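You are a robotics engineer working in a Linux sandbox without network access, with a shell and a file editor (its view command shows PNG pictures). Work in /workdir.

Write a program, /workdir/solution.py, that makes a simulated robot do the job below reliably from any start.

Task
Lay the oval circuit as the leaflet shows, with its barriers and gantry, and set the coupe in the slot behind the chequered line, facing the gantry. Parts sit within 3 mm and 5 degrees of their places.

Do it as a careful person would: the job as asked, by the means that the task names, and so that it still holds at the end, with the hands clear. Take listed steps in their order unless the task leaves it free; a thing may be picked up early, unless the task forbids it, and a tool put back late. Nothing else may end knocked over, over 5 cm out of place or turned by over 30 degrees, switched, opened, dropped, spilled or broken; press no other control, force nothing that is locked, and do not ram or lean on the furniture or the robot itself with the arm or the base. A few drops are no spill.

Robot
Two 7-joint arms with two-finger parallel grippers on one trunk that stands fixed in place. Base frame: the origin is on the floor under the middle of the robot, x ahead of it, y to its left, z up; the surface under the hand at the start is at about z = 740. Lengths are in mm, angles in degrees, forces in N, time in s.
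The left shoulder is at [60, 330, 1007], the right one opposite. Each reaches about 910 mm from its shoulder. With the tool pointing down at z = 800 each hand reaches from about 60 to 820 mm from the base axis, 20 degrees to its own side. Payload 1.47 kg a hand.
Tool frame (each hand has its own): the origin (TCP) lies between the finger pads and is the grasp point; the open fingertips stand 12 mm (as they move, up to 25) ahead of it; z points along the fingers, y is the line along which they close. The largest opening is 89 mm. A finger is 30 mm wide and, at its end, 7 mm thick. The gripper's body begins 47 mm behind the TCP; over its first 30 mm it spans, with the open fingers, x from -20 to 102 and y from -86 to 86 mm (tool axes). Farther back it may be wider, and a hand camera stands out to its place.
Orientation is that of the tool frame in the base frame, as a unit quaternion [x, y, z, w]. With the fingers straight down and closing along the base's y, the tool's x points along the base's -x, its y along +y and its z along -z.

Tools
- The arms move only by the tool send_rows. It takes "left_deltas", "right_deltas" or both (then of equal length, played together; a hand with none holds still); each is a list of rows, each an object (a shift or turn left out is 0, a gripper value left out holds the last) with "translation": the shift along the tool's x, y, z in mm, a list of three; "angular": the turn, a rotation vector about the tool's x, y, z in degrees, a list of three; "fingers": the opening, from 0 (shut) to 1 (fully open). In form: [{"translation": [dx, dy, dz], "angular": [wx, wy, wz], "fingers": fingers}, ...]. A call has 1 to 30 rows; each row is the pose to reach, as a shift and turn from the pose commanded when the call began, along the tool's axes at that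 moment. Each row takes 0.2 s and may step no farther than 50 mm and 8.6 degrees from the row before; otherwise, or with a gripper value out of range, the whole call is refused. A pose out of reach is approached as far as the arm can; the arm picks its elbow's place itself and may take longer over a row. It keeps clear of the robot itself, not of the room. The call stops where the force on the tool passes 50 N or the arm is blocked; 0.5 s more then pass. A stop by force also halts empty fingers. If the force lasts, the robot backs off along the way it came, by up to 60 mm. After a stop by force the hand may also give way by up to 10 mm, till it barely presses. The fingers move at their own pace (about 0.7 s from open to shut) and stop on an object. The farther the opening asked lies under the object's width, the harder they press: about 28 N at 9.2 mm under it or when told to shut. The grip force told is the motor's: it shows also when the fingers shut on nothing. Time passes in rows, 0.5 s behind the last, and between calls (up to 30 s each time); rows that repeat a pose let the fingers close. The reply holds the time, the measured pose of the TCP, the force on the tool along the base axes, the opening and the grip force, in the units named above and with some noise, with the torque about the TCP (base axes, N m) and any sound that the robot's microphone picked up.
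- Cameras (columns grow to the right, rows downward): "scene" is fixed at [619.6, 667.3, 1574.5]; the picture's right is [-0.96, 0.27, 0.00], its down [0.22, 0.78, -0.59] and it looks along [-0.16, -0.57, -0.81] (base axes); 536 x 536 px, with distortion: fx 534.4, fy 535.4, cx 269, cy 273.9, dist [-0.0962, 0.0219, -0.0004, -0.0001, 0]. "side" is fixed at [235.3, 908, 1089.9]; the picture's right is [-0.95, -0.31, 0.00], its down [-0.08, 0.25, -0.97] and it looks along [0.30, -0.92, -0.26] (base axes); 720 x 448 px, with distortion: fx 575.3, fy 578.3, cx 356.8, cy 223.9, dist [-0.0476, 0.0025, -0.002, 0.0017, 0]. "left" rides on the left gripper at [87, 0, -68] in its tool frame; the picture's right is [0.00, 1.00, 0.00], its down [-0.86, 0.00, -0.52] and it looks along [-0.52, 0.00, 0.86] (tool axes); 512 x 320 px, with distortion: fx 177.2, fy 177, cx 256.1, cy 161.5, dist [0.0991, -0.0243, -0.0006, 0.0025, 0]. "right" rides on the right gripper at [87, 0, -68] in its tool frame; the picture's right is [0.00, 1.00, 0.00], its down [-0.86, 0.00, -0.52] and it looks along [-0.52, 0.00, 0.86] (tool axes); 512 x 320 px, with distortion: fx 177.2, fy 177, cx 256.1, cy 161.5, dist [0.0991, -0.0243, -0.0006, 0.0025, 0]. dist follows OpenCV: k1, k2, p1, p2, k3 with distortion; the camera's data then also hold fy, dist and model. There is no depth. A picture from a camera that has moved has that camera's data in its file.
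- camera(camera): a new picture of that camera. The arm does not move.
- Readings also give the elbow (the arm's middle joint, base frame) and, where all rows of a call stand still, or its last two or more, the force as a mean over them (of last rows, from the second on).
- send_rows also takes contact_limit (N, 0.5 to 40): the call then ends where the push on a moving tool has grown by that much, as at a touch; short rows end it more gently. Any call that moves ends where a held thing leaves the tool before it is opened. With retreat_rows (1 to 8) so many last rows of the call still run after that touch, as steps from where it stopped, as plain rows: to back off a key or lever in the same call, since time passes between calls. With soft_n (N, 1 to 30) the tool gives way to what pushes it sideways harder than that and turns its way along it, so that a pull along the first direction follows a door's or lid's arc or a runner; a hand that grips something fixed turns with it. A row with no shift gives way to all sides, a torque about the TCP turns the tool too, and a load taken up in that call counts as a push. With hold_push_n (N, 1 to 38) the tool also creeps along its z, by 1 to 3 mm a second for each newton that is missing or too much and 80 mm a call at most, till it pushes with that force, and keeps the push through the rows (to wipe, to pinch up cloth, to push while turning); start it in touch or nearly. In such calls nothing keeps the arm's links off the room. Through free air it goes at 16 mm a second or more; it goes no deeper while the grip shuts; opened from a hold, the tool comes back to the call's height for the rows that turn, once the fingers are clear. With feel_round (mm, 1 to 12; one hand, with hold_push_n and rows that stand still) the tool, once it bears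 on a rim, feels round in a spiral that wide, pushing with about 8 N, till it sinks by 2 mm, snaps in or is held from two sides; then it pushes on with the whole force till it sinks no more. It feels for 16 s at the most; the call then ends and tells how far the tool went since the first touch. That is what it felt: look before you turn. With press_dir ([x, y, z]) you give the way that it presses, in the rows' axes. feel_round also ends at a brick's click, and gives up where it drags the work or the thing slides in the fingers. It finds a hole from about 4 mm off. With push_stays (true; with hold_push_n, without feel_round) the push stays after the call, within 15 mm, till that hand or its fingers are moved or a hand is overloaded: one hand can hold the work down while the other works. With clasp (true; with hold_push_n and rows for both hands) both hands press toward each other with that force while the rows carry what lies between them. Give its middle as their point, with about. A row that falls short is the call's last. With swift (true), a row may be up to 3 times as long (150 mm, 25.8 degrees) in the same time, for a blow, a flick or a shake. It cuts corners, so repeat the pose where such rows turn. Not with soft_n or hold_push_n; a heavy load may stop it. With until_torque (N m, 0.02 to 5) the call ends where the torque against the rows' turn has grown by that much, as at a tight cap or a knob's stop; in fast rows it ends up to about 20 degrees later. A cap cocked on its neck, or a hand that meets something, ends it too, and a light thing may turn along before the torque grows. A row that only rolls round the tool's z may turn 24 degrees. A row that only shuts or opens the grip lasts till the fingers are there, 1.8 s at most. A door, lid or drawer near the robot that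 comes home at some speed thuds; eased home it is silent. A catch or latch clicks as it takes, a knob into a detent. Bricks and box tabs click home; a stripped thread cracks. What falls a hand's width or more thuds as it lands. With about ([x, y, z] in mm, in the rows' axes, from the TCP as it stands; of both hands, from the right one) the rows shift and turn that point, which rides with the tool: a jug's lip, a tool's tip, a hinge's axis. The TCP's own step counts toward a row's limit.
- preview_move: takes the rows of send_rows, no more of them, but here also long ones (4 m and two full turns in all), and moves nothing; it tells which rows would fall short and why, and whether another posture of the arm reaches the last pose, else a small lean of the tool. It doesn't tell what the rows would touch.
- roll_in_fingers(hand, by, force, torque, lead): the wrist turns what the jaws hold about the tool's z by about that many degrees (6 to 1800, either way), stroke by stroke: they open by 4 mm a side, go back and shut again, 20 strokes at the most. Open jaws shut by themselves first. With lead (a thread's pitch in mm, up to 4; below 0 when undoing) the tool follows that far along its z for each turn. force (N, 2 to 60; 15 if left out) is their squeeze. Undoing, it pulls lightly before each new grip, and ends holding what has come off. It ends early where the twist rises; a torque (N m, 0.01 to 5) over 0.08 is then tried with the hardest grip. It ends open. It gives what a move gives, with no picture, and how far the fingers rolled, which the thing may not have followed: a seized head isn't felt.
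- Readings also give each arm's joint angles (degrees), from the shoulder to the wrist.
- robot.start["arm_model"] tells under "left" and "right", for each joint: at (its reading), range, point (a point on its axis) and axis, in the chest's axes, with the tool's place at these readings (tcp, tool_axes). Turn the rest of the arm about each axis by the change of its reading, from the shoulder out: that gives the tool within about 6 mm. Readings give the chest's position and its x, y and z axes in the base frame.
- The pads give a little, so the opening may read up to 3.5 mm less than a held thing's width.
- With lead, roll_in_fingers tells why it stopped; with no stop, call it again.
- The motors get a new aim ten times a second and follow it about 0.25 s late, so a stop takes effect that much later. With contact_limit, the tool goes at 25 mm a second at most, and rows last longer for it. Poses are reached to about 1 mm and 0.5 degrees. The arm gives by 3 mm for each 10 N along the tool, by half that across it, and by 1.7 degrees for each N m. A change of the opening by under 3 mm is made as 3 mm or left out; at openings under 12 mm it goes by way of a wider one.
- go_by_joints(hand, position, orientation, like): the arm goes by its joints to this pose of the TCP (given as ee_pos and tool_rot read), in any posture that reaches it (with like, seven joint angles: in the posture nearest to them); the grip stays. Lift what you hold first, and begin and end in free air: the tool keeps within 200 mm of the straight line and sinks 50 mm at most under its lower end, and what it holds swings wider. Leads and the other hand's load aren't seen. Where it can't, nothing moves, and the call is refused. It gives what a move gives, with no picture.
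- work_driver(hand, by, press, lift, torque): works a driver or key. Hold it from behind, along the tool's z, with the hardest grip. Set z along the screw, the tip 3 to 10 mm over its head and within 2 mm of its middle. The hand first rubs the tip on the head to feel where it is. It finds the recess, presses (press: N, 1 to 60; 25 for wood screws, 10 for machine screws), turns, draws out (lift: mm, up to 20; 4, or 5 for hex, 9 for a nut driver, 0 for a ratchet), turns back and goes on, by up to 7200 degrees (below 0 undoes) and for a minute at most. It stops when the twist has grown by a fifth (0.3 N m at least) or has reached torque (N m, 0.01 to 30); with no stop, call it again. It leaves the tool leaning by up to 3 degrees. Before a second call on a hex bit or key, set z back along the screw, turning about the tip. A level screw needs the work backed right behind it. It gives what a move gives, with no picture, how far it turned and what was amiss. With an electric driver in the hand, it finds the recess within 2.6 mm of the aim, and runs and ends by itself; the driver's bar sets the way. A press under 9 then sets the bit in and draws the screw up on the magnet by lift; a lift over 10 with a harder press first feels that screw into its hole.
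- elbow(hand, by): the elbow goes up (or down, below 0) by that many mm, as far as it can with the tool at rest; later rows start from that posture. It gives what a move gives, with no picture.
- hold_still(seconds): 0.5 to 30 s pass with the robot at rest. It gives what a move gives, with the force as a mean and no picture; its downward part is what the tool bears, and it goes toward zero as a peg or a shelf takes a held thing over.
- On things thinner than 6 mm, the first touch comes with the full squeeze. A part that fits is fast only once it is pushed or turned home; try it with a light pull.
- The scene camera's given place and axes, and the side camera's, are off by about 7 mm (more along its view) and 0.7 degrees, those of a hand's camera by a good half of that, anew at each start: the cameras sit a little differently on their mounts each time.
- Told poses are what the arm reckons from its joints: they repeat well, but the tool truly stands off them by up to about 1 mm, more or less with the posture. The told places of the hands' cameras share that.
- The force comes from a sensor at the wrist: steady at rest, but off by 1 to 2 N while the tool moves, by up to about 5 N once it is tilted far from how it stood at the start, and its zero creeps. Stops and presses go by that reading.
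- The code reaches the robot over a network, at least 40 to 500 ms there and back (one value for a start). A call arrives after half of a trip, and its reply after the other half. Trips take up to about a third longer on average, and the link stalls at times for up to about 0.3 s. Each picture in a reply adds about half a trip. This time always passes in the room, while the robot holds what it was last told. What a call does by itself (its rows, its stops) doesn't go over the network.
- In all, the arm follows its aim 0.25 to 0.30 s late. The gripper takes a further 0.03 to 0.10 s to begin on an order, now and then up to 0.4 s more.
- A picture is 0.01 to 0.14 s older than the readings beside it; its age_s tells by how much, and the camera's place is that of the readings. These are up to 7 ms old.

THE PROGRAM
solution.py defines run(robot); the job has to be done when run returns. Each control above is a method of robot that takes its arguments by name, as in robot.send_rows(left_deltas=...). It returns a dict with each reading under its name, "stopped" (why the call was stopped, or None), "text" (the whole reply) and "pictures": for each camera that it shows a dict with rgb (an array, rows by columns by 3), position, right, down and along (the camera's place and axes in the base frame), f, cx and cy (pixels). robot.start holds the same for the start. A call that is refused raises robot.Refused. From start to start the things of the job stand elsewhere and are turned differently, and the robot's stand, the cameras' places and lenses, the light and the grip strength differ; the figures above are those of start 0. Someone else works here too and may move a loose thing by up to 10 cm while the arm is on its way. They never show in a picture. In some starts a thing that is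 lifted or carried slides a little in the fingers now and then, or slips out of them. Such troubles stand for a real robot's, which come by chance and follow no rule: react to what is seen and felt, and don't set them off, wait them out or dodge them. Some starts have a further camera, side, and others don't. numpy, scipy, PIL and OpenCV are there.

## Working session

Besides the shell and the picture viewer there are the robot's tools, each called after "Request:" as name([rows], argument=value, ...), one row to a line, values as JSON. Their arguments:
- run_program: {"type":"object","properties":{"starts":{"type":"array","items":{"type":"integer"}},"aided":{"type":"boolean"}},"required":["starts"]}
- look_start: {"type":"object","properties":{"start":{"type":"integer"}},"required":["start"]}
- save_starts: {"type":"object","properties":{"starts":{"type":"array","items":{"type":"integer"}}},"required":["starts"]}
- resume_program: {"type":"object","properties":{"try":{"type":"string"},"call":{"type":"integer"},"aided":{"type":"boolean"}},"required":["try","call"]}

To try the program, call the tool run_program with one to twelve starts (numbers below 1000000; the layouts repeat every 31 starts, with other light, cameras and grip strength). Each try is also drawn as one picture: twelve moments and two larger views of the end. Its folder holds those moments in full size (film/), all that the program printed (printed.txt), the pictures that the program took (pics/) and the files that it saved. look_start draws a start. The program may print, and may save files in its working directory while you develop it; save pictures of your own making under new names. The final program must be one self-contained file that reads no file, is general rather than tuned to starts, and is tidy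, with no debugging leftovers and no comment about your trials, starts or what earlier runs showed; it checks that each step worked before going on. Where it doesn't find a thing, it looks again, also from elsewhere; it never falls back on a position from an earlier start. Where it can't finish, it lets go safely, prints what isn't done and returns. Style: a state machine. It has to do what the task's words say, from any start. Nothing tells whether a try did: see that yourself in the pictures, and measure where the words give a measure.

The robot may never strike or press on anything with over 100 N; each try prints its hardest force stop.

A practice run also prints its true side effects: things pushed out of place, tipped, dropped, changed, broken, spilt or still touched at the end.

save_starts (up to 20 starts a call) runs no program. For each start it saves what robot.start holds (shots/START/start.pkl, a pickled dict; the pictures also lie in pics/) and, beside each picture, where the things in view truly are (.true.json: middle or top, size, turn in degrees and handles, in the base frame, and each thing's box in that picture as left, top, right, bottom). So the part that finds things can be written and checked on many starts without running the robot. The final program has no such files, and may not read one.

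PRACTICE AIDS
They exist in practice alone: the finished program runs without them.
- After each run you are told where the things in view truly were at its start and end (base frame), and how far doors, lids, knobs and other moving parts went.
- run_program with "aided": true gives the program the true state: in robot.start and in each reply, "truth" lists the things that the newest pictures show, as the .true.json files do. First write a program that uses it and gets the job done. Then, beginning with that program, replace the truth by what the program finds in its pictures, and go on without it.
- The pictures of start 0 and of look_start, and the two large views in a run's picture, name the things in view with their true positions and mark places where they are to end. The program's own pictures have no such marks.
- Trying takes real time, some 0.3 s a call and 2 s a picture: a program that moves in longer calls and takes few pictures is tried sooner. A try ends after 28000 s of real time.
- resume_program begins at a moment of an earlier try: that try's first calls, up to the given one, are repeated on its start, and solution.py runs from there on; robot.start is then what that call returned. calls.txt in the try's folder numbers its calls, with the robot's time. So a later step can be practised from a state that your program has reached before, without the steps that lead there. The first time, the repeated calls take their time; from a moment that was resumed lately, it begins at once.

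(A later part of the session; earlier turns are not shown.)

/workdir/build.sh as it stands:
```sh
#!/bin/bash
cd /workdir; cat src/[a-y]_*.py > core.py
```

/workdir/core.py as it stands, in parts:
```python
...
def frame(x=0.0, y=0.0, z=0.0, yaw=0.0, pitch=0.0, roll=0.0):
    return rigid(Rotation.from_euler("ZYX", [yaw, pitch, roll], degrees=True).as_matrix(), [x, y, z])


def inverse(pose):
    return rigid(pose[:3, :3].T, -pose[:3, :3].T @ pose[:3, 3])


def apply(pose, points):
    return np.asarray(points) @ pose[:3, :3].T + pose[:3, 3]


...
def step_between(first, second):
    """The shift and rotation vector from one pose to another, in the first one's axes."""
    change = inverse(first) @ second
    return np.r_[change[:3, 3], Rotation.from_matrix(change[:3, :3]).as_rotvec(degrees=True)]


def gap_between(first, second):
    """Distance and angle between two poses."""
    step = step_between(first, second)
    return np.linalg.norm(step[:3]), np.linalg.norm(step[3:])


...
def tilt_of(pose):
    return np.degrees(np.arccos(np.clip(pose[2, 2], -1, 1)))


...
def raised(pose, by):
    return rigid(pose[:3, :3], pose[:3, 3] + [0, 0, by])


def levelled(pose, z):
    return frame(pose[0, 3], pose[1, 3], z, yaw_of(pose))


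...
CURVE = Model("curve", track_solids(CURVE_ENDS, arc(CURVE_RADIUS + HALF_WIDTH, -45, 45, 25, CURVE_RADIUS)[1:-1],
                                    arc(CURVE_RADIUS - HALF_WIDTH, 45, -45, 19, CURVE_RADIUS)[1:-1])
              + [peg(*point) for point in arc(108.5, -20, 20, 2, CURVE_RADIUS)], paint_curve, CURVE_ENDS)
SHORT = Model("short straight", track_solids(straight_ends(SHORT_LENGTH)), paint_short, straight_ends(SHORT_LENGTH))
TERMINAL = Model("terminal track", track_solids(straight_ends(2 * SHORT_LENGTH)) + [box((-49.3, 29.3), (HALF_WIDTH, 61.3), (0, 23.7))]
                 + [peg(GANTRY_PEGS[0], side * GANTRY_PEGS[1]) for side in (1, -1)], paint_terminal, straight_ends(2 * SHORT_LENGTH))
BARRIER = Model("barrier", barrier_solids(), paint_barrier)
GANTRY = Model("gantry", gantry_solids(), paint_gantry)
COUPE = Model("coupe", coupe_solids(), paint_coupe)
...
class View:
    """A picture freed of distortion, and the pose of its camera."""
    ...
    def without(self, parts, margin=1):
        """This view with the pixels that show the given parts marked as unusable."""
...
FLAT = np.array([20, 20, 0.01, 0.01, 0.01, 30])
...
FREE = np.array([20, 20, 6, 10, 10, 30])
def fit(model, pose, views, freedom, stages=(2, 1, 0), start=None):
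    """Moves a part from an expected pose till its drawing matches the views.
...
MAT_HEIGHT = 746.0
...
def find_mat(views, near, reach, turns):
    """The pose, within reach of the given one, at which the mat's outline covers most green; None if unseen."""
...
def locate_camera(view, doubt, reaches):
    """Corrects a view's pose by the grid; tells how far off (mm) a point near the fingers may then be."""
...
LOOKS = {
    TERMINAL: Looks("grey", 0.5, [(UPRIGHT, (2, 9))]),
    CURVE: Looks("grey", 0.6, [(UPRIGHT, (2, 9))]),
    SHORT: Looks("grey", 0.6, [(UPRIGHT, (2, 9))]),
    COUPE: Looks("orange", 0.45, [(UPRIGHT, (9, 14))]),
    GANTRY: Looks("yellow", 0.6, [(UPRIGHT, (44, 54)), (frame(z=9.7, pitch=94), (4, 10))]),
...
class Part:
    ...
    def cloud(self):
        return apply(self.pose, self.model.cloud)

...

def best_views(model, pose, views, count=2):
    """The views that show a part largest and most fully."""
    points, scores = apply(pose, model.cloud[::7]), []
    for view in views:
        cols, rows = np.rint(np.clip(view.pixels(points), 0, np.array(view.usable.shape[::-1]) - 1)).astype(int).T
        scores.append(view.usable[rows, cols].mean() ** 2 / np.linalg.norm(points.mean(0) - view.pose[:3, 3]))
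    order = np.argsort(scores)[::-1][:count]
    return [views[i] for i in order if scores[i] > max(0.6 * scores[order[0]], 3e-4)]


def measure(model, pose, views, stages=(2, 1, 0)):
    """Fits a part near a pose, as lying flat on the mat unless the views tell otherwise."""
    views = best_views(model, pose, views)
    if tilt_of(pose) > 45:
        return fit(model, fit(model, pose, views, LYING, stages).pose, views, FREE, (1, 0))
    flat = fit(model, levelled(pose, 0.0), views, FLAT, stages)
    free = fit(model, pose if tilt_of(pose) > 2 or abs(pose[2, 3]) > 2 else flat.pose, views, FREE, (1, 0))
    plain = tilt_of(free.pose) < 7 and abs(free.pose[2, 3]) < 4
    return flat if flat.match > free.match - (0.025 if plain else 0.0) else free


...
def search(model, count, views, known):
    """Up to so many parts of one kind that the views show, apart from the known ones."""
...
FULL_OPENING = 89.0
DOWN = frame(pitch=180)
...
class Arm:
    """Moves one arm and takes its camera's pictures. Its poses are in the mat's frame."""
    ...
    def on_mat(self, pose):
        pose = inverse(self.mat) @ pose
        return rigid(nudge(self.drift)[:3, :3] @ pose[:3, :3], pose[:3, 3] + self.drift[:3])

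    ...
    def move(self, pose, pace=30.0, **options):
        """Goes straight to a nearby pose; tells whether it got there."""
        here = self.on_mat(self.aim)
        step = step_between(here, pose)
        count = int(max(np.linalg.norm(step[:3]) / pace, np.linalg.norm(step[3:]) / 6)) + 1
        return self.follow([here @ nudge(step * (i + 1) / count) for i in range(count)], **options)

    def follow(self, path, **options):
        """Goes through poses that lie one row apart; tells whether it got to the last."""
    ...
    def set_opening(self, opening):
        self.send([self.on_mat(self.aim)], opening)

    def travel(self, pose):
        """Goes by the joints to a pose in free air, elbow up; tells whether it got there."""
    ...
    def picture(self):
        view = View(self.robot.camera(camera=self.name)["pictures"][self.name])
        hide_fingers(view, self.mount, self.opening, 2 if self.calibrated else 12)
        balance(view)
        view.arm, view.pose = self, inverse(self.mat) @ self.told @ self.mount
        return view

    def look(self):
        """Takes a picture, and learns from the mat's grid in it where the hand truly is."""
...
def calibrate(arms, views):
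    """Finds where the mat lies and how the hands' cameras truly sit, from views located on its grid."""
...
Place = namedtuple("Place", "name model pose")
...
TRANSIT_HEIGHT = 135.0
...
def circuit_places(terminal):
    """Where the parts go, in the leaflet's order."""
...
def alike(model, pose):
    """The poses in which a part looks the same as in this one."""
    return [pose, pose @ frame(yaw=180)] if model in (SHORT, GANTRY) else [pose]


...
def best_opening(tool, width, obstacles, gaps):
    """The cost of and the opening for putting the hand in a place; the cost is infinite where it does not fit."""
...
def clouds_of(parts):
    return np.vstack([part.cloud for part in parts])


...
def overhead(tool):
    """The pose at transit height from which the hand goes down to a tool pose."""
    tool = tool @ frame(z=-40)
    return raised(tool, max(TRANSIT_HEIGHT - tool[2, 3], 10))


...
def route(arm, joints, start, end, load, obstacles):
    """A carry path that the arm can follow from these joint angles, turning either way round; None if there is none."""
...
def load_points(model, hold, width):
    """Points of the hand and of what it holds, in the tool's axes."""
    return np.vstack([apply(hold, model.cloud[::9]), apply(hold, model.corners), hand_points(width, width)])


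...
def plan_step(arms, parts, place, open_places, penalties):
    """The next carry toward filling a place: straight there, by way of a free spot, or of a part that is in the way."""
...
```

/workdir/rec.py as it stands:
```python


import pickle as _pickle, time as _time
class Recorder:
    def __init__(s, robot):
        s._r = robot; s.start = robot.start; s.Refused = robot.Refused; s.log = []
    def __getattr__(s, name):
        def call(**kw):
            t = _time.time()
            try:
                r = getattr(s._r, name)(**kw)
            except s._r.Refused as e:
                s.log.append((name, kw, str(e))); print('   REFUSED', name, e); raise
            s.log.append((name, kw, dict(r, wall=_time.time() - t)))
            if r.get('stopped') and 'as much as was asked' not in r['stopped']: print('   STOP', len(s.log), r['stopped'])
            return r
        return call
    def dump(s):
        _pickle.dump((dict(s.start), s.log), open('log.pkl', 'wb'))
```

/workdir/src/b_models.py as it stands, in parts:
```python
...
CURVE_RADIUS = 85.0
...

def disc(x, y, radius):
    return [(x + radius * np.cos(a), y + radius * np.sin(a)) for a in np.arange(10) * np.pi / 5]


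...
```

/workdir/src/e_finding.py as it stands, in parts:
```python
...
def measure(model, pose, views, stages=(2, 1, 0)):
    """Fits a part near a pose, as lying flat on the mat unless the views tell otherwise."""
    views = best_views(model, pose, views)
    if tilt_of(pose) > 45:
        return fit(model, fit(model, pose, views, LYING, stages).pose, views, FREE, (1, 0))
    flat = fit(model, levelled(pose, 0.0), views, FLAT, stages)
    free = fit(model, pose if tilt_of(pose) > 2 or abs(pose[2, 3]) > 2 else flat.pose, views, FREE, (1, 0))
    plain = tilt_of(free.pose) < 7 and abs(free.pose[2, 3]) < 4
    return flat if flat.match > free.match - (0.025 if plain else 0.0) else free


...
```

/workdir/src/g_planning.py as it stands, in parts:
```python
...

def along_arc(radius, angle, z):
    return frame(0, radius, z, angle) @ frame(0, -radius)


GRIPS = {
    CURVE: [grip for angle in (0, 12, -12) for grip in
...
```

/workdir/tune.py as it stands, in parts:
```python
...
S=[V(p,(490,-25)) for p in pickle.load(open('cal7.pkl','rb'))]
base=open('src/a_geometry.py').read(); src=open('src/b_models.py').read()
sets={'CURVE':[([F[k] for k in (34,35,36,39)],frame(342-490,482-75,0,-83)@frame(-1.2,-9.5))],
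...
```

```bash
cd /workdir && cat > src/h_job.py <<'E'


# ---------------------------------------------------------------- the job

SET = {TERMINAL: 1, CURVE: 4, SHORT: 2, COUPE: 1, GANTRY: 1, BARRIER: 4}
HOVER = {CURVE: 14, SHORT: 14, BARRIER: 11.5, GANTRY: 11.5, COUPE: 7}
SURVEY = [(-80, 215, -12), (60, 215, -12), (0, 340, -90), (0, 110, -90)]
SECOND_SURVEY = [(70, 100, -30), (-90, 90, -30), (70, 350, -20), (-80, 360, -20), (-50, 440, -90), (80, 440, -90)]
PARKED = {"left": (380, 450, 1020), "right": (330, -330, 1050)}
IN_HAND = np.array([3, 0.4, 3, 0.5, 5, 0.7])


def matched_pose(own, wanted, weights, z):
    """The level pose that takes a part's own points nearest to the wanted ones."""
    own, wanted = own[:, 0] + 1j * own[:, 1], wanted[:, 0] + 1j * wanted[:, 1]
    middles = np.average(own, weights=weights), np.average(wanted, weights=weights)
    turn = np.angle(np.sum(weights * np.conj(own - middles[0]) * (wanted - middles[1])))
    shift = middles[1] - np.exp(1j * turn) * middles[0]
    return frame(shift.real, shift.imag, z, np.degrees(turn))


class Job:
    """The state machine: each state does one step, checks it and returns the next state."""

    def __init__(self, robot):
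        self.robot = robot
        self.arms = [Arm(robot, "left"), Arm(robot, "right")]
        self.parked = set()
        self.parts, self.places, self.wanted = [], [], dict(SET)
        self.recent = []
        self.plan = self.hold = self.target = None
        self.setbacks = []

    def run(self):
        state = self.survey
        while state:
            trace(self, state)
            state = state()

    # ------------------------------------------------------------ moving about

    def rise(self, arm):
        if arm.pose[2, 3] < TRANSIT_HEIGHT - 5:
            arm.move(raised(arm.on_mat(arm.aim), TRANSIT_HEIGHT - arm.pose[2, 3]))

    def park(self, arm):
        if arm not in self.parked:
            self.rise(arm)
            if arm.travel(arm.on_mat(frame(*PARKED[arm.name], yaw=-25 * arm.side) @ DOWN)):
                self.parked.add(arm)

    def go_over(self, arm, pose):
        """Takes an empty hand to a pose above the mat, with the other hand out of the way."""
        for other in self.arms:
            if other is not arm:
                self.park(other)
        self.parked.discard(arm)
        self.rise(arm)
        return arm.travel(pose)

    def viewpoints(self, spots):
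        return [(arm, frame(x, arm.side * y, TRANSIT_HEIGHT, arm.side * yaw) @ DOWN) for arm in self.arms for x, y, yaw in spots]

    # ------------------------------------------------------------ keeping track of the parts

    def others(self, part):
        return [other for other in self.parts if other is not part]

    def missing(self):
        counts = {model: count - sum(part.model is model for part in self.parts) for model, count in self.wanted.items()}
        return {model: count for model, count in counts.items() if count > 0}

    def find_missing(self, views):
        for model, count in self.missing().items():
            self.parts += search(model, count, views, self.parts)

    def refresh(self, view):
        """Checks the loose parts that a view shows well, and forgets those that are gone."""
        self.recent = [view]
        for part in [part for part in self.parts if part.place is None]:
            clear = view.without(self.others(part))
            if np.linalg.norm(part.middle - view.pose[:3, 3]) < 270 and share_in_view(part.model, part.pose, clear) > 0.8:
                result = measure(part.model, part.pose, [clear], (1, 0))
                note('refresh', part.model.name, round(result.match, 2), step_between(part.pose, result.pose))
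                if result.match < LOOKS[part.model].good - 0.1 or gap_between(part.pose, result.pose)[0] > 4:
                    self.parts.remove(part)

    def open_places(self):
        return [place for place in self.places if not any(part.place is place for part in self.parts)]

    def hosts(self, place):
        """The laid pieces of track that a part in this place joins or stands on."""
        track = [part for part in self.parts if part.place and part.model.ends]
        if not place.model.ends:
            return [min(track, key=lambda part: np.linalg.norm(part.place.pose[:2, 3] - place.pose[:2, 3]))]
        return [part for part in track if part.place is not place and any(
            gap_between(place.pose @ own, part.place.pose @ end)[0] < 5 for own in place.model.ends for end in part.model.ends)]

    def seat_pose(self, place):
        """The pose in which a part fits its hosts as they lie now."""
        hosts = self.hosts(place)
        fitting = [host.pose @ inverse(host.place.pose) @ place.pose for host in hosts]
        if not place.model.ends:
            return fitting[0]
        joints = [apply(end, [(0, 17.5, 0), (0, -17.5, 0)]) for end in place.model.ends]
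        own, wanted = list(joints), [apply(place.pose, joint) for joint in joints]
        for host, pose in zip(hosts, fitting):
            own.append(min(joints, key=lambda joint: np.linalg.norm(apply(pose, joint).mean(0) - host.middle)))
            wanted.append(apply(pose, own[-1]))
        return matched_pose(np.vstack(own), np.vstack(wanted), np.r_[[0.015] * 4, [1] * 2 * len(hosts)], 0.0)

    def setback(self, reason):
        """Notes that the plan failed, so that another is preferred."""
        note('SETBACK', reason)
        self.setbacks.append(self.plan)
        return self.choose

    def penalty(self, plan):
        return sum(4 for failed in self.setbacks if failed.part is plan.part and failed.arm is plan.arm
                   and gap_between(failed.grip.entry, plan.grip.entry)[1] < 5)

    # ------------------------------------------------------------ states

    def survey(self):
        pictures = [View(picture) for picture in self.robot.start["pictures"].values()]
        mat = find_mat(pictures, frame(560, 0, MAT_HEIGHT), 240, range(-12, 13, 3))
        for arm in self.arms:
            arm.mat = mat
        views = []
        for arm, pose in self.viewpoints(SURVEY):
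            if self.go_over(arm, pose):
                view = arm.picture()
                if not views:
                    view.pose = inverse(find_mat([view], np.eye(4), 45, [0])) @ view.pose
                view.doubt = locate_camera(view, (8.0, 1.5), (14, 8, 4, 2, 1.5, 1.5))
                views.append(view)
                calibrate(self.arms, views)
        self.find_missing(views)
        terminal = self.parts[0]
        terminal.place = Place("terminal track", TERMINAL, terminal.pose)
        self.places = circuit_places(terminal.pose)
        return self.choose

    def look_for_missing(self):
        self.find_missing(self.recent)
        for arm, pose in self.viewpoints(SURVEY) + self.viewpoints(SECOND_SURVEY):
            if self.missing() and self.go_over(arm, pose):
                self.refresh(arm.look())
                self.find_missing(self.recent)
        for model, count in self.missing().items():
            self.wanted[model] -= count
        return self.choose

    def choose(self):
        if self.missing():
            return self.look_for_missing
        places = self.open_places()
        if not places or len(self.setbacks) > 6:
            return self.finish
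        self.plan = plan_step(self.arms, self.parts, places[0], places, self.penalty)
        return self.approach if self.plan else self.finish

    def approach(self):
        arm, part, grip = self.plan[:3]
        if not self.go_over(arm, overhead(part.pose @ grip.entry)):
            return self.setback("no way to the part")
        self.refresh(arm.look())
        if self.missing():
            return self.choose
        if not arm.move(part.pose @ grip.entry @ frame(z=-32), opening=self.plan.opening):
            return self.setback("no way down to the part")
        view = arm.look()
        self.recent = [view]
        result = measure(part.model, part.pose, [view.without(self.others(part))])
        distance, angle = gap_between(part.pose, result.pose)
        note('near', round(result.match, 2), step_between(part.pose, result.pose))
        if result.match < LOOKS[part.model].good - 0.1:
            self.parts.remove(part)
            return self.choose
        part.pose = result.pose
        return self.grasp if distance < 5 and angle < 6 else self.choose

    def grasp(self):
        arm, part, grip = self.plan[:3]
        entry = part.pose @ grip.entry
        arm.move(entry @ frame(z=-24))
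        arm.move(entry, pace=5, contact_limit=6)
        if gap_between(arm.pose, entry)[0] > 3:
            return self.setback("the fingers met something")
        arm.set_opening(grip.width - 12)
        note('opening', arm.opening, grip.width)
        if not self.holding():
            arm.set_opening(self.plan.opening)
            return self.setback("nothing in the fingers")
        view = arm.look().without(self.others(part))
        nominal = arm.pose @ inverse(grip.tool)
        flat = tilt_of(part.pose) < 0.5 and grip.entry is grip.tool
        expected = levelled(nominal, part.pose[2, 3]) if flat else nominal
        result = fit(part.model, expected, [view], np.array([3, 1, 0.01, 0.01, 0.01, 2]) if flat else IN_HAND, (1, 0))
        self.hold = inverse(arm.pose) @ result.pose
        note('hold', flat, round(result.match, 2), round(result.seen), step_between(nominal, result.pose))
        return self.carry

    def holding(self):
        width = self.plan.grip.width
        return max(width - 5, 1.5) < self.plan.arm.opening < width + 3

    def carry(self):
        arm, part, grip = self.plan[:3]
        self.target = self.plan.target
        end = raised(self.target, HOVER[part.model]) @ inverse(self.hold)
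        path = route(arm, arm.joints, arm.pose, end, load_points(part.model, self.hold, grip.width), clouds_of(self.others(part)))
        if path is None:
            arm.set_opening(self.plan.opening)
            return self.setback("no way to carry it")
        arrived = arm.follow(path)
        if not self.holding():
            return self.recover
        note('arrived', arrived, arm.joints)
        return self.align

    def look_at_load(self):
        """Measures anew the held part's hosts and how it sits in the fingers."""
        arm, part, _, _, _, place = self.plan
        view = arm.look()
        self.recent = [view]
        part.pose = arm.pose @ self.hold
        result = fit(part.model, part.pose, [view], IN_HAND, (1, 0))
        note('load', round(result.match, 2), round(result.seen), step_between(part.pose, result.pose))
        for host in self.hosts(place) if place else []:
            seen = fit(host.model, host.pose, [view.without(self.others(host))], np.array([2, 2, 0.01, 0.01, 0.01, 2]), (1, 0))
            note('host', host.place.name, round(seen.match, 2), round(seen.seen), step_between(host.pose, seen.pose)[[0, 1, 5]])
            host.pose = seen.pose
        if place:
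            self.target = min(alike(part.model, self.seat_pose(place)), key=lambda pose: gap_between(pose, self.target)[1])

    def align(self):
        arm, part = self.plan[:2]
        for _ in range(2):
            self.look_at_load()
            arm.move(raised(self.target, HOVER[part.model]) @ inverse(self.hold), pace=8, contact_limit=6)
            note('hover error', step_between(raised(self.target, HOVER[part.model]), arm.pose @ self.hold))
        return self.seat

    def seat(self):
        arm, part = self.plan[:2]
        arm.move(raised(self.target, -1.5) @ inverse(self.hold), pace=2, contact_limit=4)
        note('seat', step_between(self.target, arm.pose @ self.hold), arm.force, arm.stopped and arm.stopped[:30])
        return self.release

    def release(self):
        arm, part, grip = self.plan[:3]
        part.pose = arm.pose @ self.hold
        obstacles = clouds_of(self.others(part))
        arm.set_opening(best_opening(arm.pose, grip.width, obstacles, (7, 3))[1])
        arm.move(arm.on_mat(arm.aim) @ frame(z=-32), pace=12)
        return self.check

    def check(self):
        arm, part, _, _, _, place = self.plan
        view = arm.look()
        self.recent = [view]
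        result = fit(part.model, self.target, [view.without([o for o in self.others(part) if o not in (self.hosts(place) if place and not part.model.ends else [])])], FREE, (1, 0))
        note('check', round(result.match, 2), step_between(self.target, result.pose), step_between((place or self.plan).pose if place else self.target, result.pose)[[0, 1, 5]])
        part.pose, part.place = levelled(result.pose, self.target[2, 3]), place
        return self.choose

    def recover(self):
        arm, part = self.plan[:2]
        self.parts.remove(part)
        arm.set_opening(FULL_OPENING)
        self.rise(arm)
        self.recent = [arm.look()]
        return self.setback("dropped")

    def finish(self):
        for arm in self.arms:
            self.park(arm)
        for place in self.open_places():
            print("Not done:", place.name)
E
python - <<'E'
s=open('/workdir/src/e_finding.py').read()
old=s[s.index("def best_views"):s.index("def measure")]
new='''def share_in_view(model, pose, view):
    pixels = np.clip(view.pixels(apply(pose, model.cloud[::7])), 0, np.array(view.usable.shape[::-1]) - 1)
    cols, rows = np.rint(pixels).astype(int).T
    return (view.usable[rows, cols] & (cols % (view.usable.shape[1] - 1) > 0) & (rows % (view.usable.shape[0] - 1) > 0)).mean()


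def best_views(model, pose, views, count=2):
    """The views that show a part largest and most fully."""
    middle = apply(pose, model.middle)
    scores = [share_in_view(model, pose, view) ** 2 / np.linalg.norm(middle - view.pose[:3, 3]) for view in views]
    order = np.argsort(scores)[::-1][:count]
    return [views[i] for i in order if scores[i] > max(0.6 * scores[order[0]], 3e-4)]


'''
s=s.replace(old,new)
open('/workdir/src/e_finding.py','w').write(s)
E
cat > dev.py <<'E'

DEBUG = False
_out = []
def six(T):
    return np.r_[T[:3, 3], Rotation.from_matrix(T[:3, :3]).as_euler('ZYX', degrees=True)]
def note(*a):
    _out.append('    ' + ' '.join(str(x) for x in a))
def trace(job, state):
    n = len(job.robot.log)
    s = '%d %s' % (n, state.__name__)
    if state.__name__ == 'approach':
        p = job.plan
        s = '== ' + s + ' %s %s at %s -> %s lean %.0f open %.0f' % (p.arm.name, p.part.model.name, six(p.part.pose), p.place.name if p.place else six(p.target)[[0, 1, 3]], tilt_of(p.grip.entry @ DOWN), p.opening)
    _out.append(s)
def run(robot):
    robot = Recorder(robot)
    try:
        (DevJob if 'DevJob' in globals() else Job)(robot).run()
    finally:
        robot.dump()
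        open('trace.txt', 'w').write('\n'.join(_out) + '\n')
E
cat > mk.sh <<'E'
#!/bin/bash
cd /workdir; ./build.sh; cat core.py rec.py dev.py $1 > solution.py; python -c "import ast;ast.parse(open('solution.py').read())"
E
chmod +x mk.sh; ./mk.sh
```

```text
(no output)
```

Request:
run_program(starts=[7])

```text
start 7: the program ran to its end; ended at 484 s after 254 calls; force stops 0; side effects: none; picture: runs/010_start7/film.png
truly, at the start (base frame, mm): curved track piece middle [445.0, -356.0, 755.0], turned -115.0 degrees; crash barrier middle [667.0, -72.0, 754.0], turned -59.0 degrees; curved track piece middle [417.0, 440.0, 755.0], turned 88.0 degrees; crash barrier middle [680.0, 265.0, 754.0], turned -90.0 degrees; curved track piece middle [481.0, -26.0, 755.0], turned 106.0 degrees; crash barrier middle [681.0, -260.0, 754.0], turned -90.0 degrees; curved track piece middle [482.0, 182.0, 755.0], turned 117.0 degrees; crash barrier middle [689.0, 465.0, 754.0], turned -158.0 degrees; short track piece middle [545.0, 402.0, 751.0], turned -159.0 degrees; short track piece middle [585.0, -174.0, 751.0], turned -178.0 degrees; start gantry middle [615.0, 440.0, 774.0], turned 0.0 degrees; racing coupe middle [615.0, -291.0, 759.0], turned -90.0 degrees; circuit work board middle [540.0, 75.0, 745.0], turned -90.0 degrees; terminal track middle [632.0, 75.0, 758.0], turned -90.0 degrees
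truly, at the end (base frame, mm): curved track piece middle [494.0, -53.0, 762.0], turned -35.0 degrees; crash barrier middle [614.0, -55.0, 764.0], turned 52.0 degrees; curved track piece middle [477.0, 193.0, 755.0], turned -135.0 degrees; crash barrier middle [606.0, 215.0, 764.0], turned 135.0 degrees; curved track piece middle [584.0, -43.0, 755.0], turned 45.0 degrees; crash barrier middle [462.0, -68.0, 767.0], turned -44.0 degrees; curved track piece middle [583.0, 194.0, 755.0], turned 135.0 degrees; crash barrier middle [456.0, 215.0, 764.0], turned -135.0 degrees; short track piece middle [446.0, 74.0, 761.0], turned -90.0 degrees; short track piece middle [446.0, 40.0, 751.0], turned -87.0 degrees; start gantry middle [615.0, 29.0, 784.0], turned -90.0 degrees; racing coupe middle [615.0, 89.0, 764.0], turned -90.0 degrees
```

```bash
cd /workdir && grep -v -E '^[0-9]+ (choose|grasp|carry|align|seat|release|check)$' runs/010_start7/trace.txt | grep -v refresh | cut -c1-150 | head -90
```

```text
0 survey
== 18 approach right curve at [-4.87746816e+01 -9.89163872e+01  5.47842204e-03  1.05580002e+02
 -1.05480608e-02 -2.34404955e-04] -> far right curve lean 0 open 76
    near 0.87 [-0.07531113 -0.03544713  0.00953743  0.00501062  0.00660942 -0.08479694]
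    opening 57.3 57.8
    hold True 0.85 16050 [-0.40680544 -0.57442698 -0.05468716  0.19439547  0.14033895 -0.37483765]
    arrived True [ 38.4  36.6 -12.4  95.1   9.7  49.5 156.6]
    load 0.87 16058 [ 0.04664017  0.00429844  0.01184732  0.10970734 -0.01076824  0.03294994]
    host terminal track 0.6 1085 [-0.31625733  0.37356803 -0.83276151]
    hover error [ 0.12370698  0.07330291 -0.27770433  0.14329039 -0.04642017  0.03844689]
    load 0.88 16068 [-0.02427241  0.00018618  0.09012381  0.02309405 -0.04847249 -0.00161823]
    host terminal track 0.79 1188 [-0.09528151  0.26407139  0.58464204]
    hover error [ 0.3575981   0.35245126 -0.07790323  0.20006981  0.10814302  0.00988841]
    seat [ 1.25031375  0.28861756  9.41478977  0.38773208 -0.33986096  0.11661784] [-0.2 -0.1  0.4] stopped in row 5 (right hand):
    check 0.85 [ 0.85108331 -0.06314738  4.84582552  3.66139701 -3.67387763  0.06747834] [ 1.31746209  0.10861946 -0.06908981]
== 35 approach left curve at [-4.87252560e+01  1.10359712e+02 -4.22366978e-03  1.16685110e+02
 -1.35187364e-03 -3.24686166e-04] -> far left curve lean 0 open 76
    near 0.85 [-0.03297785  0.0409032   0.00968901  0.00199744  0.00068375 -0.05934188]
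    opening 57.3 57.8
    hold True 0.83 13054 [ 0.18930196 -0.92132973 -0.30955989  0.15404751 -0.05311304  0.26966217]
    arrived True [ 17.   26.   -3.3 110.3   1.9  43.5 -32.7]
    load 0.84 13056 [-0.03912555 -0.01189368 -0.02424189  0.00780011  0.02860413 -0.0349025 ]
    host terminal track 0.57 12072 [-0.02843462 -0.70683706  0.12363408]
    hover error [ 0.38009606 -0.62121092 -0.19896401 -0.18196553 -0.03806204  0.1206277 ]
    load 0.85 13062 [-0.07128572 -0.02099063  0.01413236 -0.0564836   0.06128049 -0.04675892]
    host terminal track 0.55 15668 [-0.09608458 -0.00158819  0.02758274]
    hover error [-0.03242652 -0.72468382  0.41215483 -0.051634   -0.09004096  0.2011327 ]
    seat [ 0.09133011  0.16734652  0.30834007  0.05432816 -0.04648545  0.20109542] [-0.2  0.5 -0.2] stopped in row 8 (left hand): 
    check 0.88 [ 0.19789047 -0.27762386  0.10639493 -0.08833279  0.08509487  0.24846023] [ 0.54654445 -0.65145148  0.26961085]
== 54 approach right curve at [-9.32642885e+01 -4.08951150e+02 -6.95391657e-03 -1.28840011e+02
 -7.97203440e-03 -1.87197106e-03] -> near right curve lean 0 open 76
    near 0.57 [ 0.24745799 -0.09304418  0.00857292  0.00297612  0.00711429  0.03612562]
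    opening 58.4 57.8
    hold True 0.49 15780 [ 0.82795526 -0.20644143 -0.28269015  0.20570924  0.13962149  0.22842152]
    arrived True [ 17.5  20.7  17.2 121.7  -9.2  38.9 -94. ]
    load 0.5 15772 [ 0.22411159  0.13314086  0.19260609  0.21874354 -0.26449983  0.26529154]
    host far right curve 0.2 1430 [-1.60098936  2.84768024 -1.90094907]
    hover error [-0.29803625  0.35236939  0.04066921  0.28217696 -0.0065662  -0.08559257]
    load 0.52 15780 [ 0.21417866  0.1501413   0.18035358  0.31627683 -0.24628211  0.26328491]
    host far right curve 0.29 988 [ 2.19062683 -4.66153174  0.5659943 ]
    hover error [-0.00176335  0.75050275  0.12750118  0.05236118 -0.01921029 -0.17886578]
    seat [-0.49413738  0.39333637 10.42750118  0.05236118 -0.01921029 -0.17886578] [-0.6 -0.5  0.8] stopped in row 5 (right hand):
    check 0.57 [ 1.9194115   1.13428776  5.78485901 10.6352121  -2.76246251  0.81353641] [1.93072548 3.90557278 0.39425488]
== 73 approach left curve at [-1.12883988e+02  3.64542533e+02  1.76634135e-02  8.83335657e+01
 -1.48705365e-02  8.11471110e-03] -> near left curve lean 0 open 76
    near 0.85 [-0.26015367  0.07427611 -0.01187148 -0.00644275  0.01442959 -0.02656206]
    opening 57.3 57.8
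    hold True 0.85 13161 [-0.14279206 -0.95431454  0.40999547 -0.07685945 -0.01629055 -0.12389249]
    arrived True [ 12.1   9.8   5.7 136.8  -2.   33.4  64.2]
    load 0.85 13144 [ 0.01998429 -0.05547227 -0.17432855 -0.0648927   0.03455919 -0.06898493]
    host far left curve 0.87 18959 [0.10234449 0.00376622 0.13870933]
    hover error [-0.42400361  0.45944998  0.47998586  0.11730024  0.12993341 -0.1270692 ]
    load 0.86 13149 [ 0.06134904 -0.05959101 -0.15709893 -0.07561196  0.04868058 -0.02862045]
    host far left curve 0.88 20823 [-0.02379848 -0.00912668 -0.00585014]
    hover error [-0.0947246   0.3194988   0.34471011  0.13661168  0.15207478 -0.12040929]
    seat [-0.34512382  0.54059714  0.14343053  0.15442505 -0.10351942 -0.12085644] [-0.4  0.1  0.9] stopped in row 8 (left hand): 
    check 0.9 [-0.35607271  0.67071593  0.05696638  0.01552981 -0.03203376 -0.09872244] [-0.45074249  0.55703681  0.21907187]
== 93 approach right short straight at [ 4.52874015e+01 -2.48965676e+02 -3.31652356e-03  2.07435874e+00
 -3.81051153e-04  8.32758506e-04] -> right short straight lean 0 open 74
  1.03423926e-04  1.85754451e-02]
    near 0.88 [-0.21409753  0.05719319  0.00812422 -0.00111804 -0.00045364 -0.00937478]
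    opening 56.0 55.8
    hold True 0.83 7305 [-0.6682594   0.38114492 -0.17888944 -0.00242731 -0.128499   -0.15676259]
    arrived True [ 82.9  33.5 -42.7 110.8  30.6  47.7 113.6]
    load 0.81 7325 [ 0.09711097  0.00366658  0.28525411 -0.03588531 -0.21143311  0.03759034]
    host near right curve 0.48 15811 [ 2.7858079  -1.01021409  2.67263728]
    hover error [-0.49451474  0.63068513  0.18401806 -0.05041283  0.20428323  0.19216855]
    load 0.82 7294 [-0.12881743  0.01662592  0.1966656   0.07898069  0.15699405  0.01943937]
    host near right curve 0.35 19993 [0.20034288 0.06168901 0.32752718]
    hover error [-0.3549112  -0.02411104 -0.25513097 -0.27620565  0.07064031 -0.33865698]
    seat [-0.1800591  -0.53345056 -0.05513097 -0.27620565  0.07064031 -0.33865698] [ 0.2  0.1 -0.4] stopped in row 8 (right hand):
    check 0.89 [-0.25915658  0.09573137  0.20916903  0.11692268  0.00101707  0.0099751 ] [   3.0446766     0.60875707 -177.13642379]
== 114 approach left short straight at [5.24735590e+00 3.27355464e+02 4.49311898e-03 2.09014151e+01
 2.98557315e-04 2.58437079e-03] -> left short straight lean 0 open 74
    near 0.86 [-0.28700665 -0.09750661 -0.00357763 -0.00279495 -0.00096327 -0.06179051]
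    opening 56.0 55.8
    hold True 0.81 6176 [-0.2260615   0.01669394  0.0120294   0.07311393 -0.3711438  -0.09468262]
    arrived True [ 15.2   6.2  14.8 132.9  -1.7  41.  -59. ]
    load 0.76 6148 [ 0.36054331 -0.04046615 -0.07085894 -0.34120925 -0.09711989 -0.08743103]
    host near left curve 0.83 58 [0.09173366 0.10129435 0.02534571]
    host right short straight 0.9 5748 [ 0.23287575 -0.01724691 -0.03362808]
    hover error [ 0.17730896 -0.34113392  0.62234934  0.12874525  0.03372799 -0.16805891]
    load 0.78 6233 [ 0.28538515  0.00434273  0.33363622 -0.35332045 -0.91755531 -0.06959972]
    host near left curve 0.88 1104 [ 0.60937826  0.56449851 -0.17840402]
    host right short straight 0.85 4880 [-0.3083756   0.12055619  0.0833626 ]
    hover error [ 0.38783813  0.19835526  0.02939497  0.09548159  0.12345236 -0.17744364]
    seat [-0.08237888 -0.33169077  9.82879875  0.01422252  0.04263451 -0.1771382 ] [-0.4  0.1  0.4] stopped in row 5 (left hand): 
    check 0.81 [-1.25300456  0.23756239 10.22693459 -0.19213856  0.99258384 -0.1993425 ] [  35.3208624     1.21086763 -179.79177923]
== 133 approach right barrier at [ 1.20936717e+02 -1.51562095e+02 -1.88056686e-04 -5.88014035e+01
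  5.40151355e-05  4.39124875e-04] -> far right barrier lean 0 open 21
```

View /workdir/runs/010_start7/film.png

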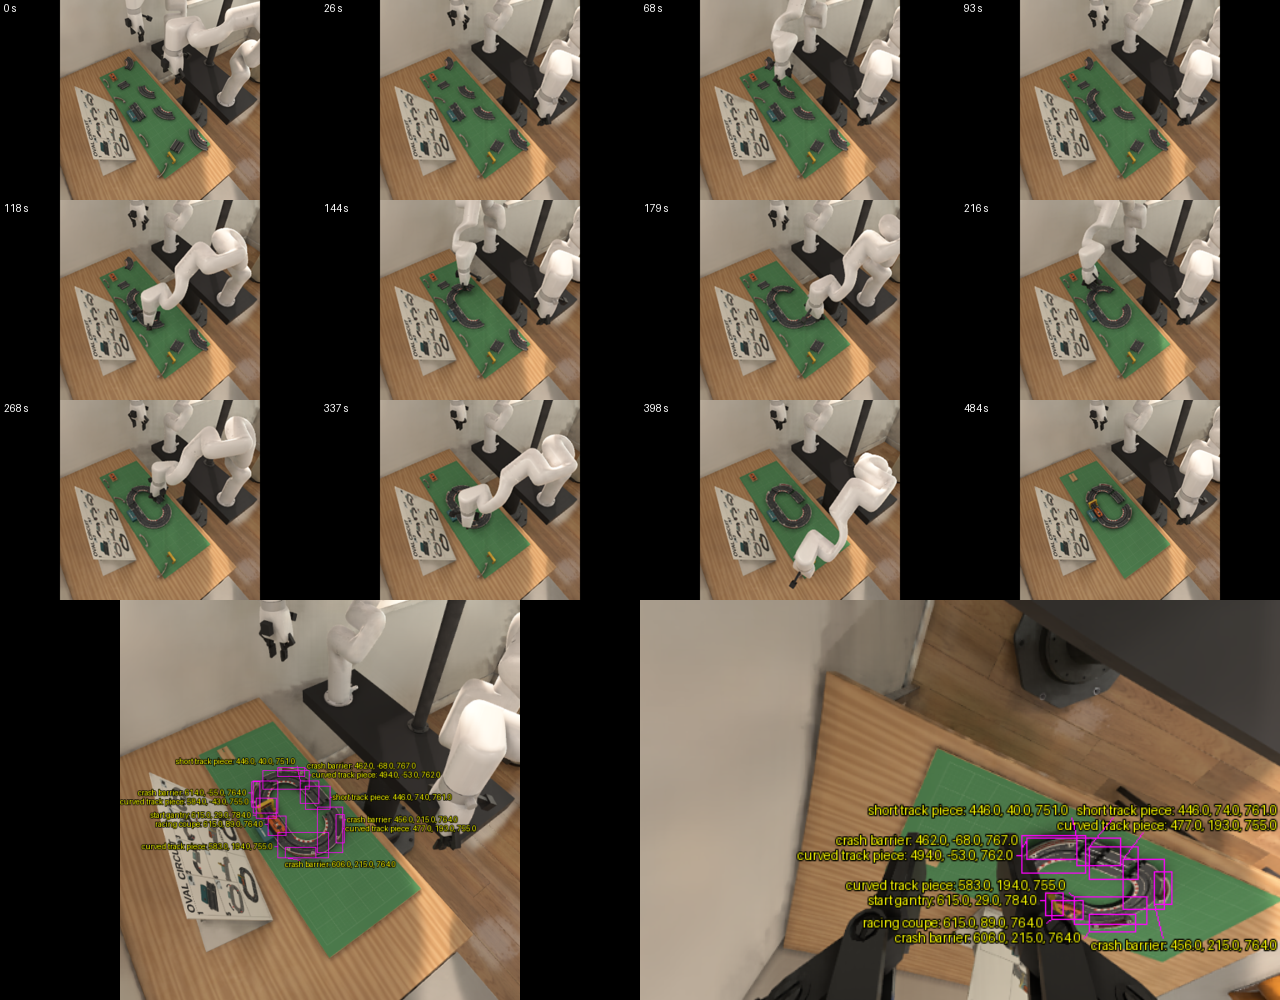

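```bash
cd /workdir && python - <<'E'
s=open('dev.py').read()
s=s.replace("""    _out.append('    ' + ' '.join(str(x) for x in a))""","""    _out.append('    ' + ' '.join(_f(x) for x in a))""")
s=s.replace("def note(","""def _f(x):
    if isinstance(x, np.ndarray): return '[' + ' '.join('%.1f' % v if abs(v) >= 9.95 else '%.2f' % v for v in x.ravel()) + ']'
    return '%.2f' % x if isinstance(x, (float, np.floating)) else str(x)
def note(""")
s=s.replace("six(p.part.pose), p.place.name if p.place else six(p.target)[[0, 1, 3]]","_f(six(p.part.pose)), p.place.name if p.place else _f(six(p.target)[[0, 1, 3]])")
open('dev.py','w').write(s)
import re
t=open('runs/010_start7/trace.txt').read()
t=t[t.index('== 133'):]
t=re.sub(r'\n\s+(?=[-\d]\S*e[-+])',' ',t)
t=re.sub(r'-?\d+\.\d+(e[-+]\d+)?',lambda m:'%.2f'%float(m.group(0)),t)
t=re.sub(r' +',' ',t)
print('\n'.join(l for l in t.split('\n') if not re.match(r'\d+ \w+$',l) and 'refresh' not in l and 'arrived' not in l))
E
```

```text
== 133 approach right barrier at [ 120.94 -151.56 -0.00 -58.80 0.00 0.00] -> far right barrier lean 0 open 21
 near 0.90 [-0.15 0.12 0.00 -0.00 0.00 -0.04]
 opening 3.60 3.40
 hold True 0.91 805 [ 0.53 0.23 0.18 0.27 -0.14 -0.04]
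 load 0.78 844 [-1.21 -0.11 2.34 -0.01 -0.09 0.26]
 host far right curve 0.20 6537 [3.78 2.02 2.93]
 hover error [-0.26 -0.20 -0.23 0.21 0.03 -0.03]
 load 0.83 853 [-1.46 -0.23 2.45 -0.31 0.29 0.26]
 host far right curve 0.46 8130 [ 4.43 -0.32 5.65]
 hover error [ 0.26 -0.31 -0.14 0.03 0.11 0.01]
 seat [ 0.73 -0.38 0.06 -0.02 0.01 0.01] [-0.50 -0.30 3.10] None
 check 0.83 [-2.52 -0.63 5.42 -1.43 1.82 0.95] [11.08 -0.80 8.01 ]
== 154 approach left barrier at [ 133.29 190.22 -0.00 -89.98 0.00 0.00] -> far left barrier lean 0 open 21
 near 0.91 [-0.07 -0.16 0.00 -0.00 -0.00 -0.15]
 opening 3.60 3.40
 hold True 0.88 649 [ 0.25 -0.14 -0.20 0.06 -0.12 0.16]
 load 0.84 701 [-2.30 -0.09 3.05 -0.37 1.31 0.53]
 host far left curve 0.87 6629 [-0.49 -0.22 -0.30]
 hover error [ 0.23 -0.48 0.01 0.14 0.07 -0.16]
 load 0.91 682 [-1.50 -0.04 3.49 0.02 -0.49 0.38 ]
 host far left curve 0.86 7409 [0.02 0.04 0.04]
 hover error [-0.08 -0.43 -0.37 0.02 0.19 0.30]
 seat [-0.38 0.08 0.43 0.06 0.08 0.30] [ 0. -0.10 2.80] None
 check 0.92 [-2.43 0.51 4.15 2.07 0.80 0.96] [-2.20 -0.33 1.10]
== 174 approach right barrier at [ 132.93 -334.88 0.00 -90.02 -0.00 0.00] -> near right barrier lean 0 open 21
 near 0.91 [-0.23 0.25 -0.00 -0.00 0.00 -0.14]
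 opening 3.60 3.40
 hold True 0.89 808 [ 0.32 0.31 -0.67 -0.11 -0.09 0.14]
 load 0.82 870 [-1.75 -0.36 3.30 -0.39 -0.11 0.10]
 host near right curve 0.30 6902 [ 2.02 -0.63 -2.00]
 hover error [ 0.28 -0.16 -0.22 0.02 0.21 -0.01 ]
 load 0.82 862 [-1.62 -0.43 2.66 -0.40 0.19 -0.05]
 host near right curve 0.29 8616 [0.20 0.14 0.13]
 hover error [-0.03 0.20 0.12 0.09 0.20 -0.22]
 seat [ 0.14 0.69 5.72 0.22 -0.12 -0.33] [ 0.10 -0.10 0.10] stopped in row 6 (right hand):
 check 0.87 [ 0.49 3.44 1.75 14.52 -3.75 0.60] [8.20 6.05 1.86]
== 193 approach left barrier at [ 146.35 397.14 0.00 -157.83 0.00 -0.00] -> near left barrier lean 0 open 21
 near 0.85 [-0.06 0.20 -0.00 -0.00 -0.00 -0.13]
 opening 3.60 3.40
 hold True 0.90 657 [ 0.12 -0.30 0.22 0.13 -0.06 -0.23]
 load 0.88 688 [-1.49 0.03 2.88 -0.29 0.27 0.41]
 host near left curve 0.89 5330 [-0.65 -0.63 0.17]
 hover error [-0.27 0.05 -0.48 0.09 -0.17 -0.12]
 load 0.90 704 [-1.70 -0.01 3.48 -0.31 0.11 0.55]
 host near left curve 0.91 7746 [-0.02 -0.04 0.03]
 hover error [ 0.33 -0.20 -0.50 0.09 -0.18 -0.24 ]
 seat [-0.48 -0.05 -0.21 0.24 -0.12 -0.24] [-0.60 -0.40 2.80] None
 check 0.87 [-2.02 1.16 3.04 2.79 0.25 0.54] [-2.31 1.71 0.80]
== 213 approach left gantry at [ 75.16 365.45 0.00 -0.03 -0.00 0.00] -> gantry lean 0 open 74
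 near 0.84 [ 0.19 -0.47 -0.00 -0.00 0.00 0.11]
 opening 56.80 56.50
 hold True 0.75 3032 [-0.39 -0.06 0.06 -0.01 -0.05 0.16]
 load 0.68 3014 [-0.51 0.30 -0.60 0.23 -0.07 -0.27]
 host terminal track 0.74 2508 [ 0.46 0.46 -0.21]
 hover error [ 0.30 0.15 -0.47 -0.29 0.05 -0.08]
 load 0.68 3007 [-0.46 0.38 -0.28 0.36 0.24 -0.26]
 host terminal track 0.76 2114 [-0.00 -0.17 0.23]
 hover error [ 0.22 0.60 0.00 -0.02 -0.08 -0.28]
 seat [-0.18 0.20 -0.10 -0.02 -0.08 -0.28] [-0.60 0.40 2.80] None
 check 0.75 [-0.37 0.72 -0.83 0.48 0.05 -0.87] [-0.44 0.87 -0.96 ]
== 232 approach right coupe at [ 75.40 -366.07 5.02 -90.33 -0.11 0.62] -> coupe lean 8 open 51
 near 0.71 [-0.41 -0.44 -0.09 -1.49 -0.07 0.31]
 opening 30.80 32.60
 hold False 0.45 3420 [ 1.25 -0.26 0.64 0.38 0.07 0.44]
 load 0.40 3464 [-0.17 0.09 -0.25 0.23 0.76 0.09]
 host terminal track 0.44 6027 [-0.14 0.06 -0.01]
 hover error [ 0.04 -0.25 0.33 0.08 0.00 0.25]
 load 0.29 3385 [-1.93 0.03 -1.12 0.19 1.00 -0.05]
 host terminal track 0.55 4798 [ 0.05 0.04 -0.09]
 hover error [0.06 0.14 0.57 0.24 0.04 0.35]
 seat [-0.04 0.12 1.46 -0.12 0.37 -0.19] [0.40 0. 0.60] stopped in row 5 (right hand):
 check 0.66 [-0.64 0.54 1.16 1.25 1.28 -0.19] [-0.80 0.90 -0.37]
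```

```bash
cd /workdir && python - <<'E'
s=open('src/e_finding.py').read()
s=s.replace('''    flat = fit(model, levelled(pose, 0.0), views, FLAT, stages)
''','''    flat = fit(model, levelled(pose, 0.0), views, FLAT, stages)
    if model is CURVE and flat.match < 0.8:
        slid = [flat.pose @ along_arc(CURVE_RADIUS, angle, 0) for angle in (-14, -7, 7, 14)]
        flat = max([flat] + [fit(model, guess, views, FLAT, (2, 1, 0)) for guess in slid], key=lambda result: result.match)
''')
open('src/e_finding.py','w').write(s)
s=open('src/g_planning.py').read()
a='''def along_arc(radius, angle, z):
    return frame(0, radius, z, angle) @ frame(0, -radius)


'''
s=s.replace(a,'')
open('src/g_planning.py','w').write(s)
s=open('src/b_models.py').read()
s=s.replace("def disc(",a+"def disc(")
open('src/b_models.py','w').write(s)
s=open('src/h_job.py').read()
s=s.replace('''        return sum(4 for failed in self.setbacks if failed.part is plan.part and failed.arm is plan.arm
                   and gap_between(failed.grip.entry, plan.grip.entry)[1] < 5)
''','''        """The extra cost of a plan like one that failed, or of one whose camera would look away from the joint."""
        tool = inverse(plan.target @ plan.grip.tool)
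        blind = plan.part.model.ends and all(apply(tool, host.middle)[0] < 0 for host in self.hosts(plan.place))
        return 3 * bool(blind) + sum(4 for failed in self.setbacks if failed.part is plan.part and failed.arm is plan.arm
                                     and gap_between(failed.grip.entry, plan.grip.entry)[1] < 5)
''')
s=s.replace('''            host.pose = seen.pose
''','''            if seen.seen > 3500 and seen.match > 0.5:
                host.pose = seen.pose
''')
s=s.replace('''        part.pose, part.place = levelled(result.pose, self.target[2, 3]), place
''','''        part.pose, part.place = levelled(result.pose, self.target[2, 3]), place
        if place:
            part.pose = min(alike(part.model, part.pose), key=lambda pose: gap_between(pose, place.pose)[1])
''')
s=s.replace("else [])])], FREE, (1, 0))","else [])])], FLAT, (1, 0))")
open('src/h_job.py','w').write(s)
E
cat > ex3.py <<'E'

class DevJob(Job):
    def seat(self):
        arm, part, _, _, _, place = self.plan
        if place and place.name in ('far right curve', 'left short straight', 'far left barrier', 'gantry', 'coupe'):
            for dx, dy in [(1, 0), (-1, 0), (0, 1), (0, -1), (2, 0), (-2, 0), (0, 2), (0, -2), (1.4, 1.4), (-1.4, -1.4)]:
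                t = self.target @ frame(dx, dy)
                arm.move(raised(t, HOVER[part.model]) @ inverse(self.hold), pace=8)
                e0 = step_between(self.target, arm.pose @ self.hold)
                arm.move(raised(t, -1.5) @ inverse(self.hold), pace=2, contact_limit=4)
                e1 = step_between(self.target, arm.pose @ self.hold)
                note('TRY', place.name, (dx, dy), e0[[0, 1, 5]], e1[:3], arm.force, bool(arm.stopped))
                arm.move(raised(arm.on_mat(arm.aim), HOVER[part.model] - e1[2]), pace=4)
                if (dx, dy) in ((0, -1), (0, -2)): self.look_at_load()
            self.align()
        return Job.seat(self)
E
./mk.sh ex3.py
```

```text
(no output)
```

Request:
run_program(starts=[7])

```text
start 7: the program ran to its end; ended at 617 s after 336 calls; force stops 0; side effects: none; picture: runs/011_start7/film.png
truly, at the start (base frame, mm): curved track piece middle [445.0, -356.0, 755.0], turned -115.0 degrees; crash barrier middle [667.0, -72.0, 754.0], turned -59.0 degrees; curved track piece middle [417.0, 440.0, 755.0], turned 88.0 degrees; crash barrier middle [680.0, 265.0, 754.0], turned -90.0 degrees; curved track piece middle [481.0, -26.0, 755.0], turned 106.0 degrees; crash barrier middle [681.0, -260.0, 754.0], turned -90.0 degrees; curved track piece middle [482.0, 182.0, 755.0], turned 117.0 degrees; crash barrier middle [689.0, 465.0, 754.0], turned -158.0 degrees; short track piece middle [545.0, 402.0, 751.0], turned -159.0 degrees; short track piece middle [585.0, -174.0, 751.0], turned -178.0 degrees; start gantry middle [615.0, 440.0, 774.0], turned 0.0 degrees; racing coupe middle [615.0, -291.0, 759.0], turned -90.0 degrees; circuit work board middle [540.0, 75.0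, 745.0], turned -90.0 degrees; terminal track middle [632.0, 75.0, 758.0], turned -90.0 degrees
truly, at the end (base frame, mm): curved track piece middle [478.0, -44.0, 755.0], turned -46.0 degrees; crash barrier middle [666.0, -140.0, 754.0], turned -59.0 degrees; curved track piece middle [476.0, 191.0, 755.0], turned -134.0 degrees; crash barrier middle [604.0, 214.0, 764.0], turned 136.0 degrees; curved track piece middle [584.0, -44.0, 755.0], turned 45.0 degrees; crash barrier middle [606.0, -66.0, 764.0], turned 45.0 degrees; curved track piece middle [582.0, 193.0, 755.0], turned 136.0 degrees; crash barrier middle [455.0, -65.0, 764.0], turned -46.0 degrees; short track piece middle [446.0, 106.0, 757.0], turned -89.0 degrees; short track piece middle [447.0, 43.0, 751.0], turned -91.0 degrees; start gantry middle [615.0, 440.0, 774.0], turned 0.0 degrees; racing coupe middle [615.0, -291.0, 759.0], turned -90.0 degrees
Not done: near left barrier
Not done: gantry
Not done: coupe
```

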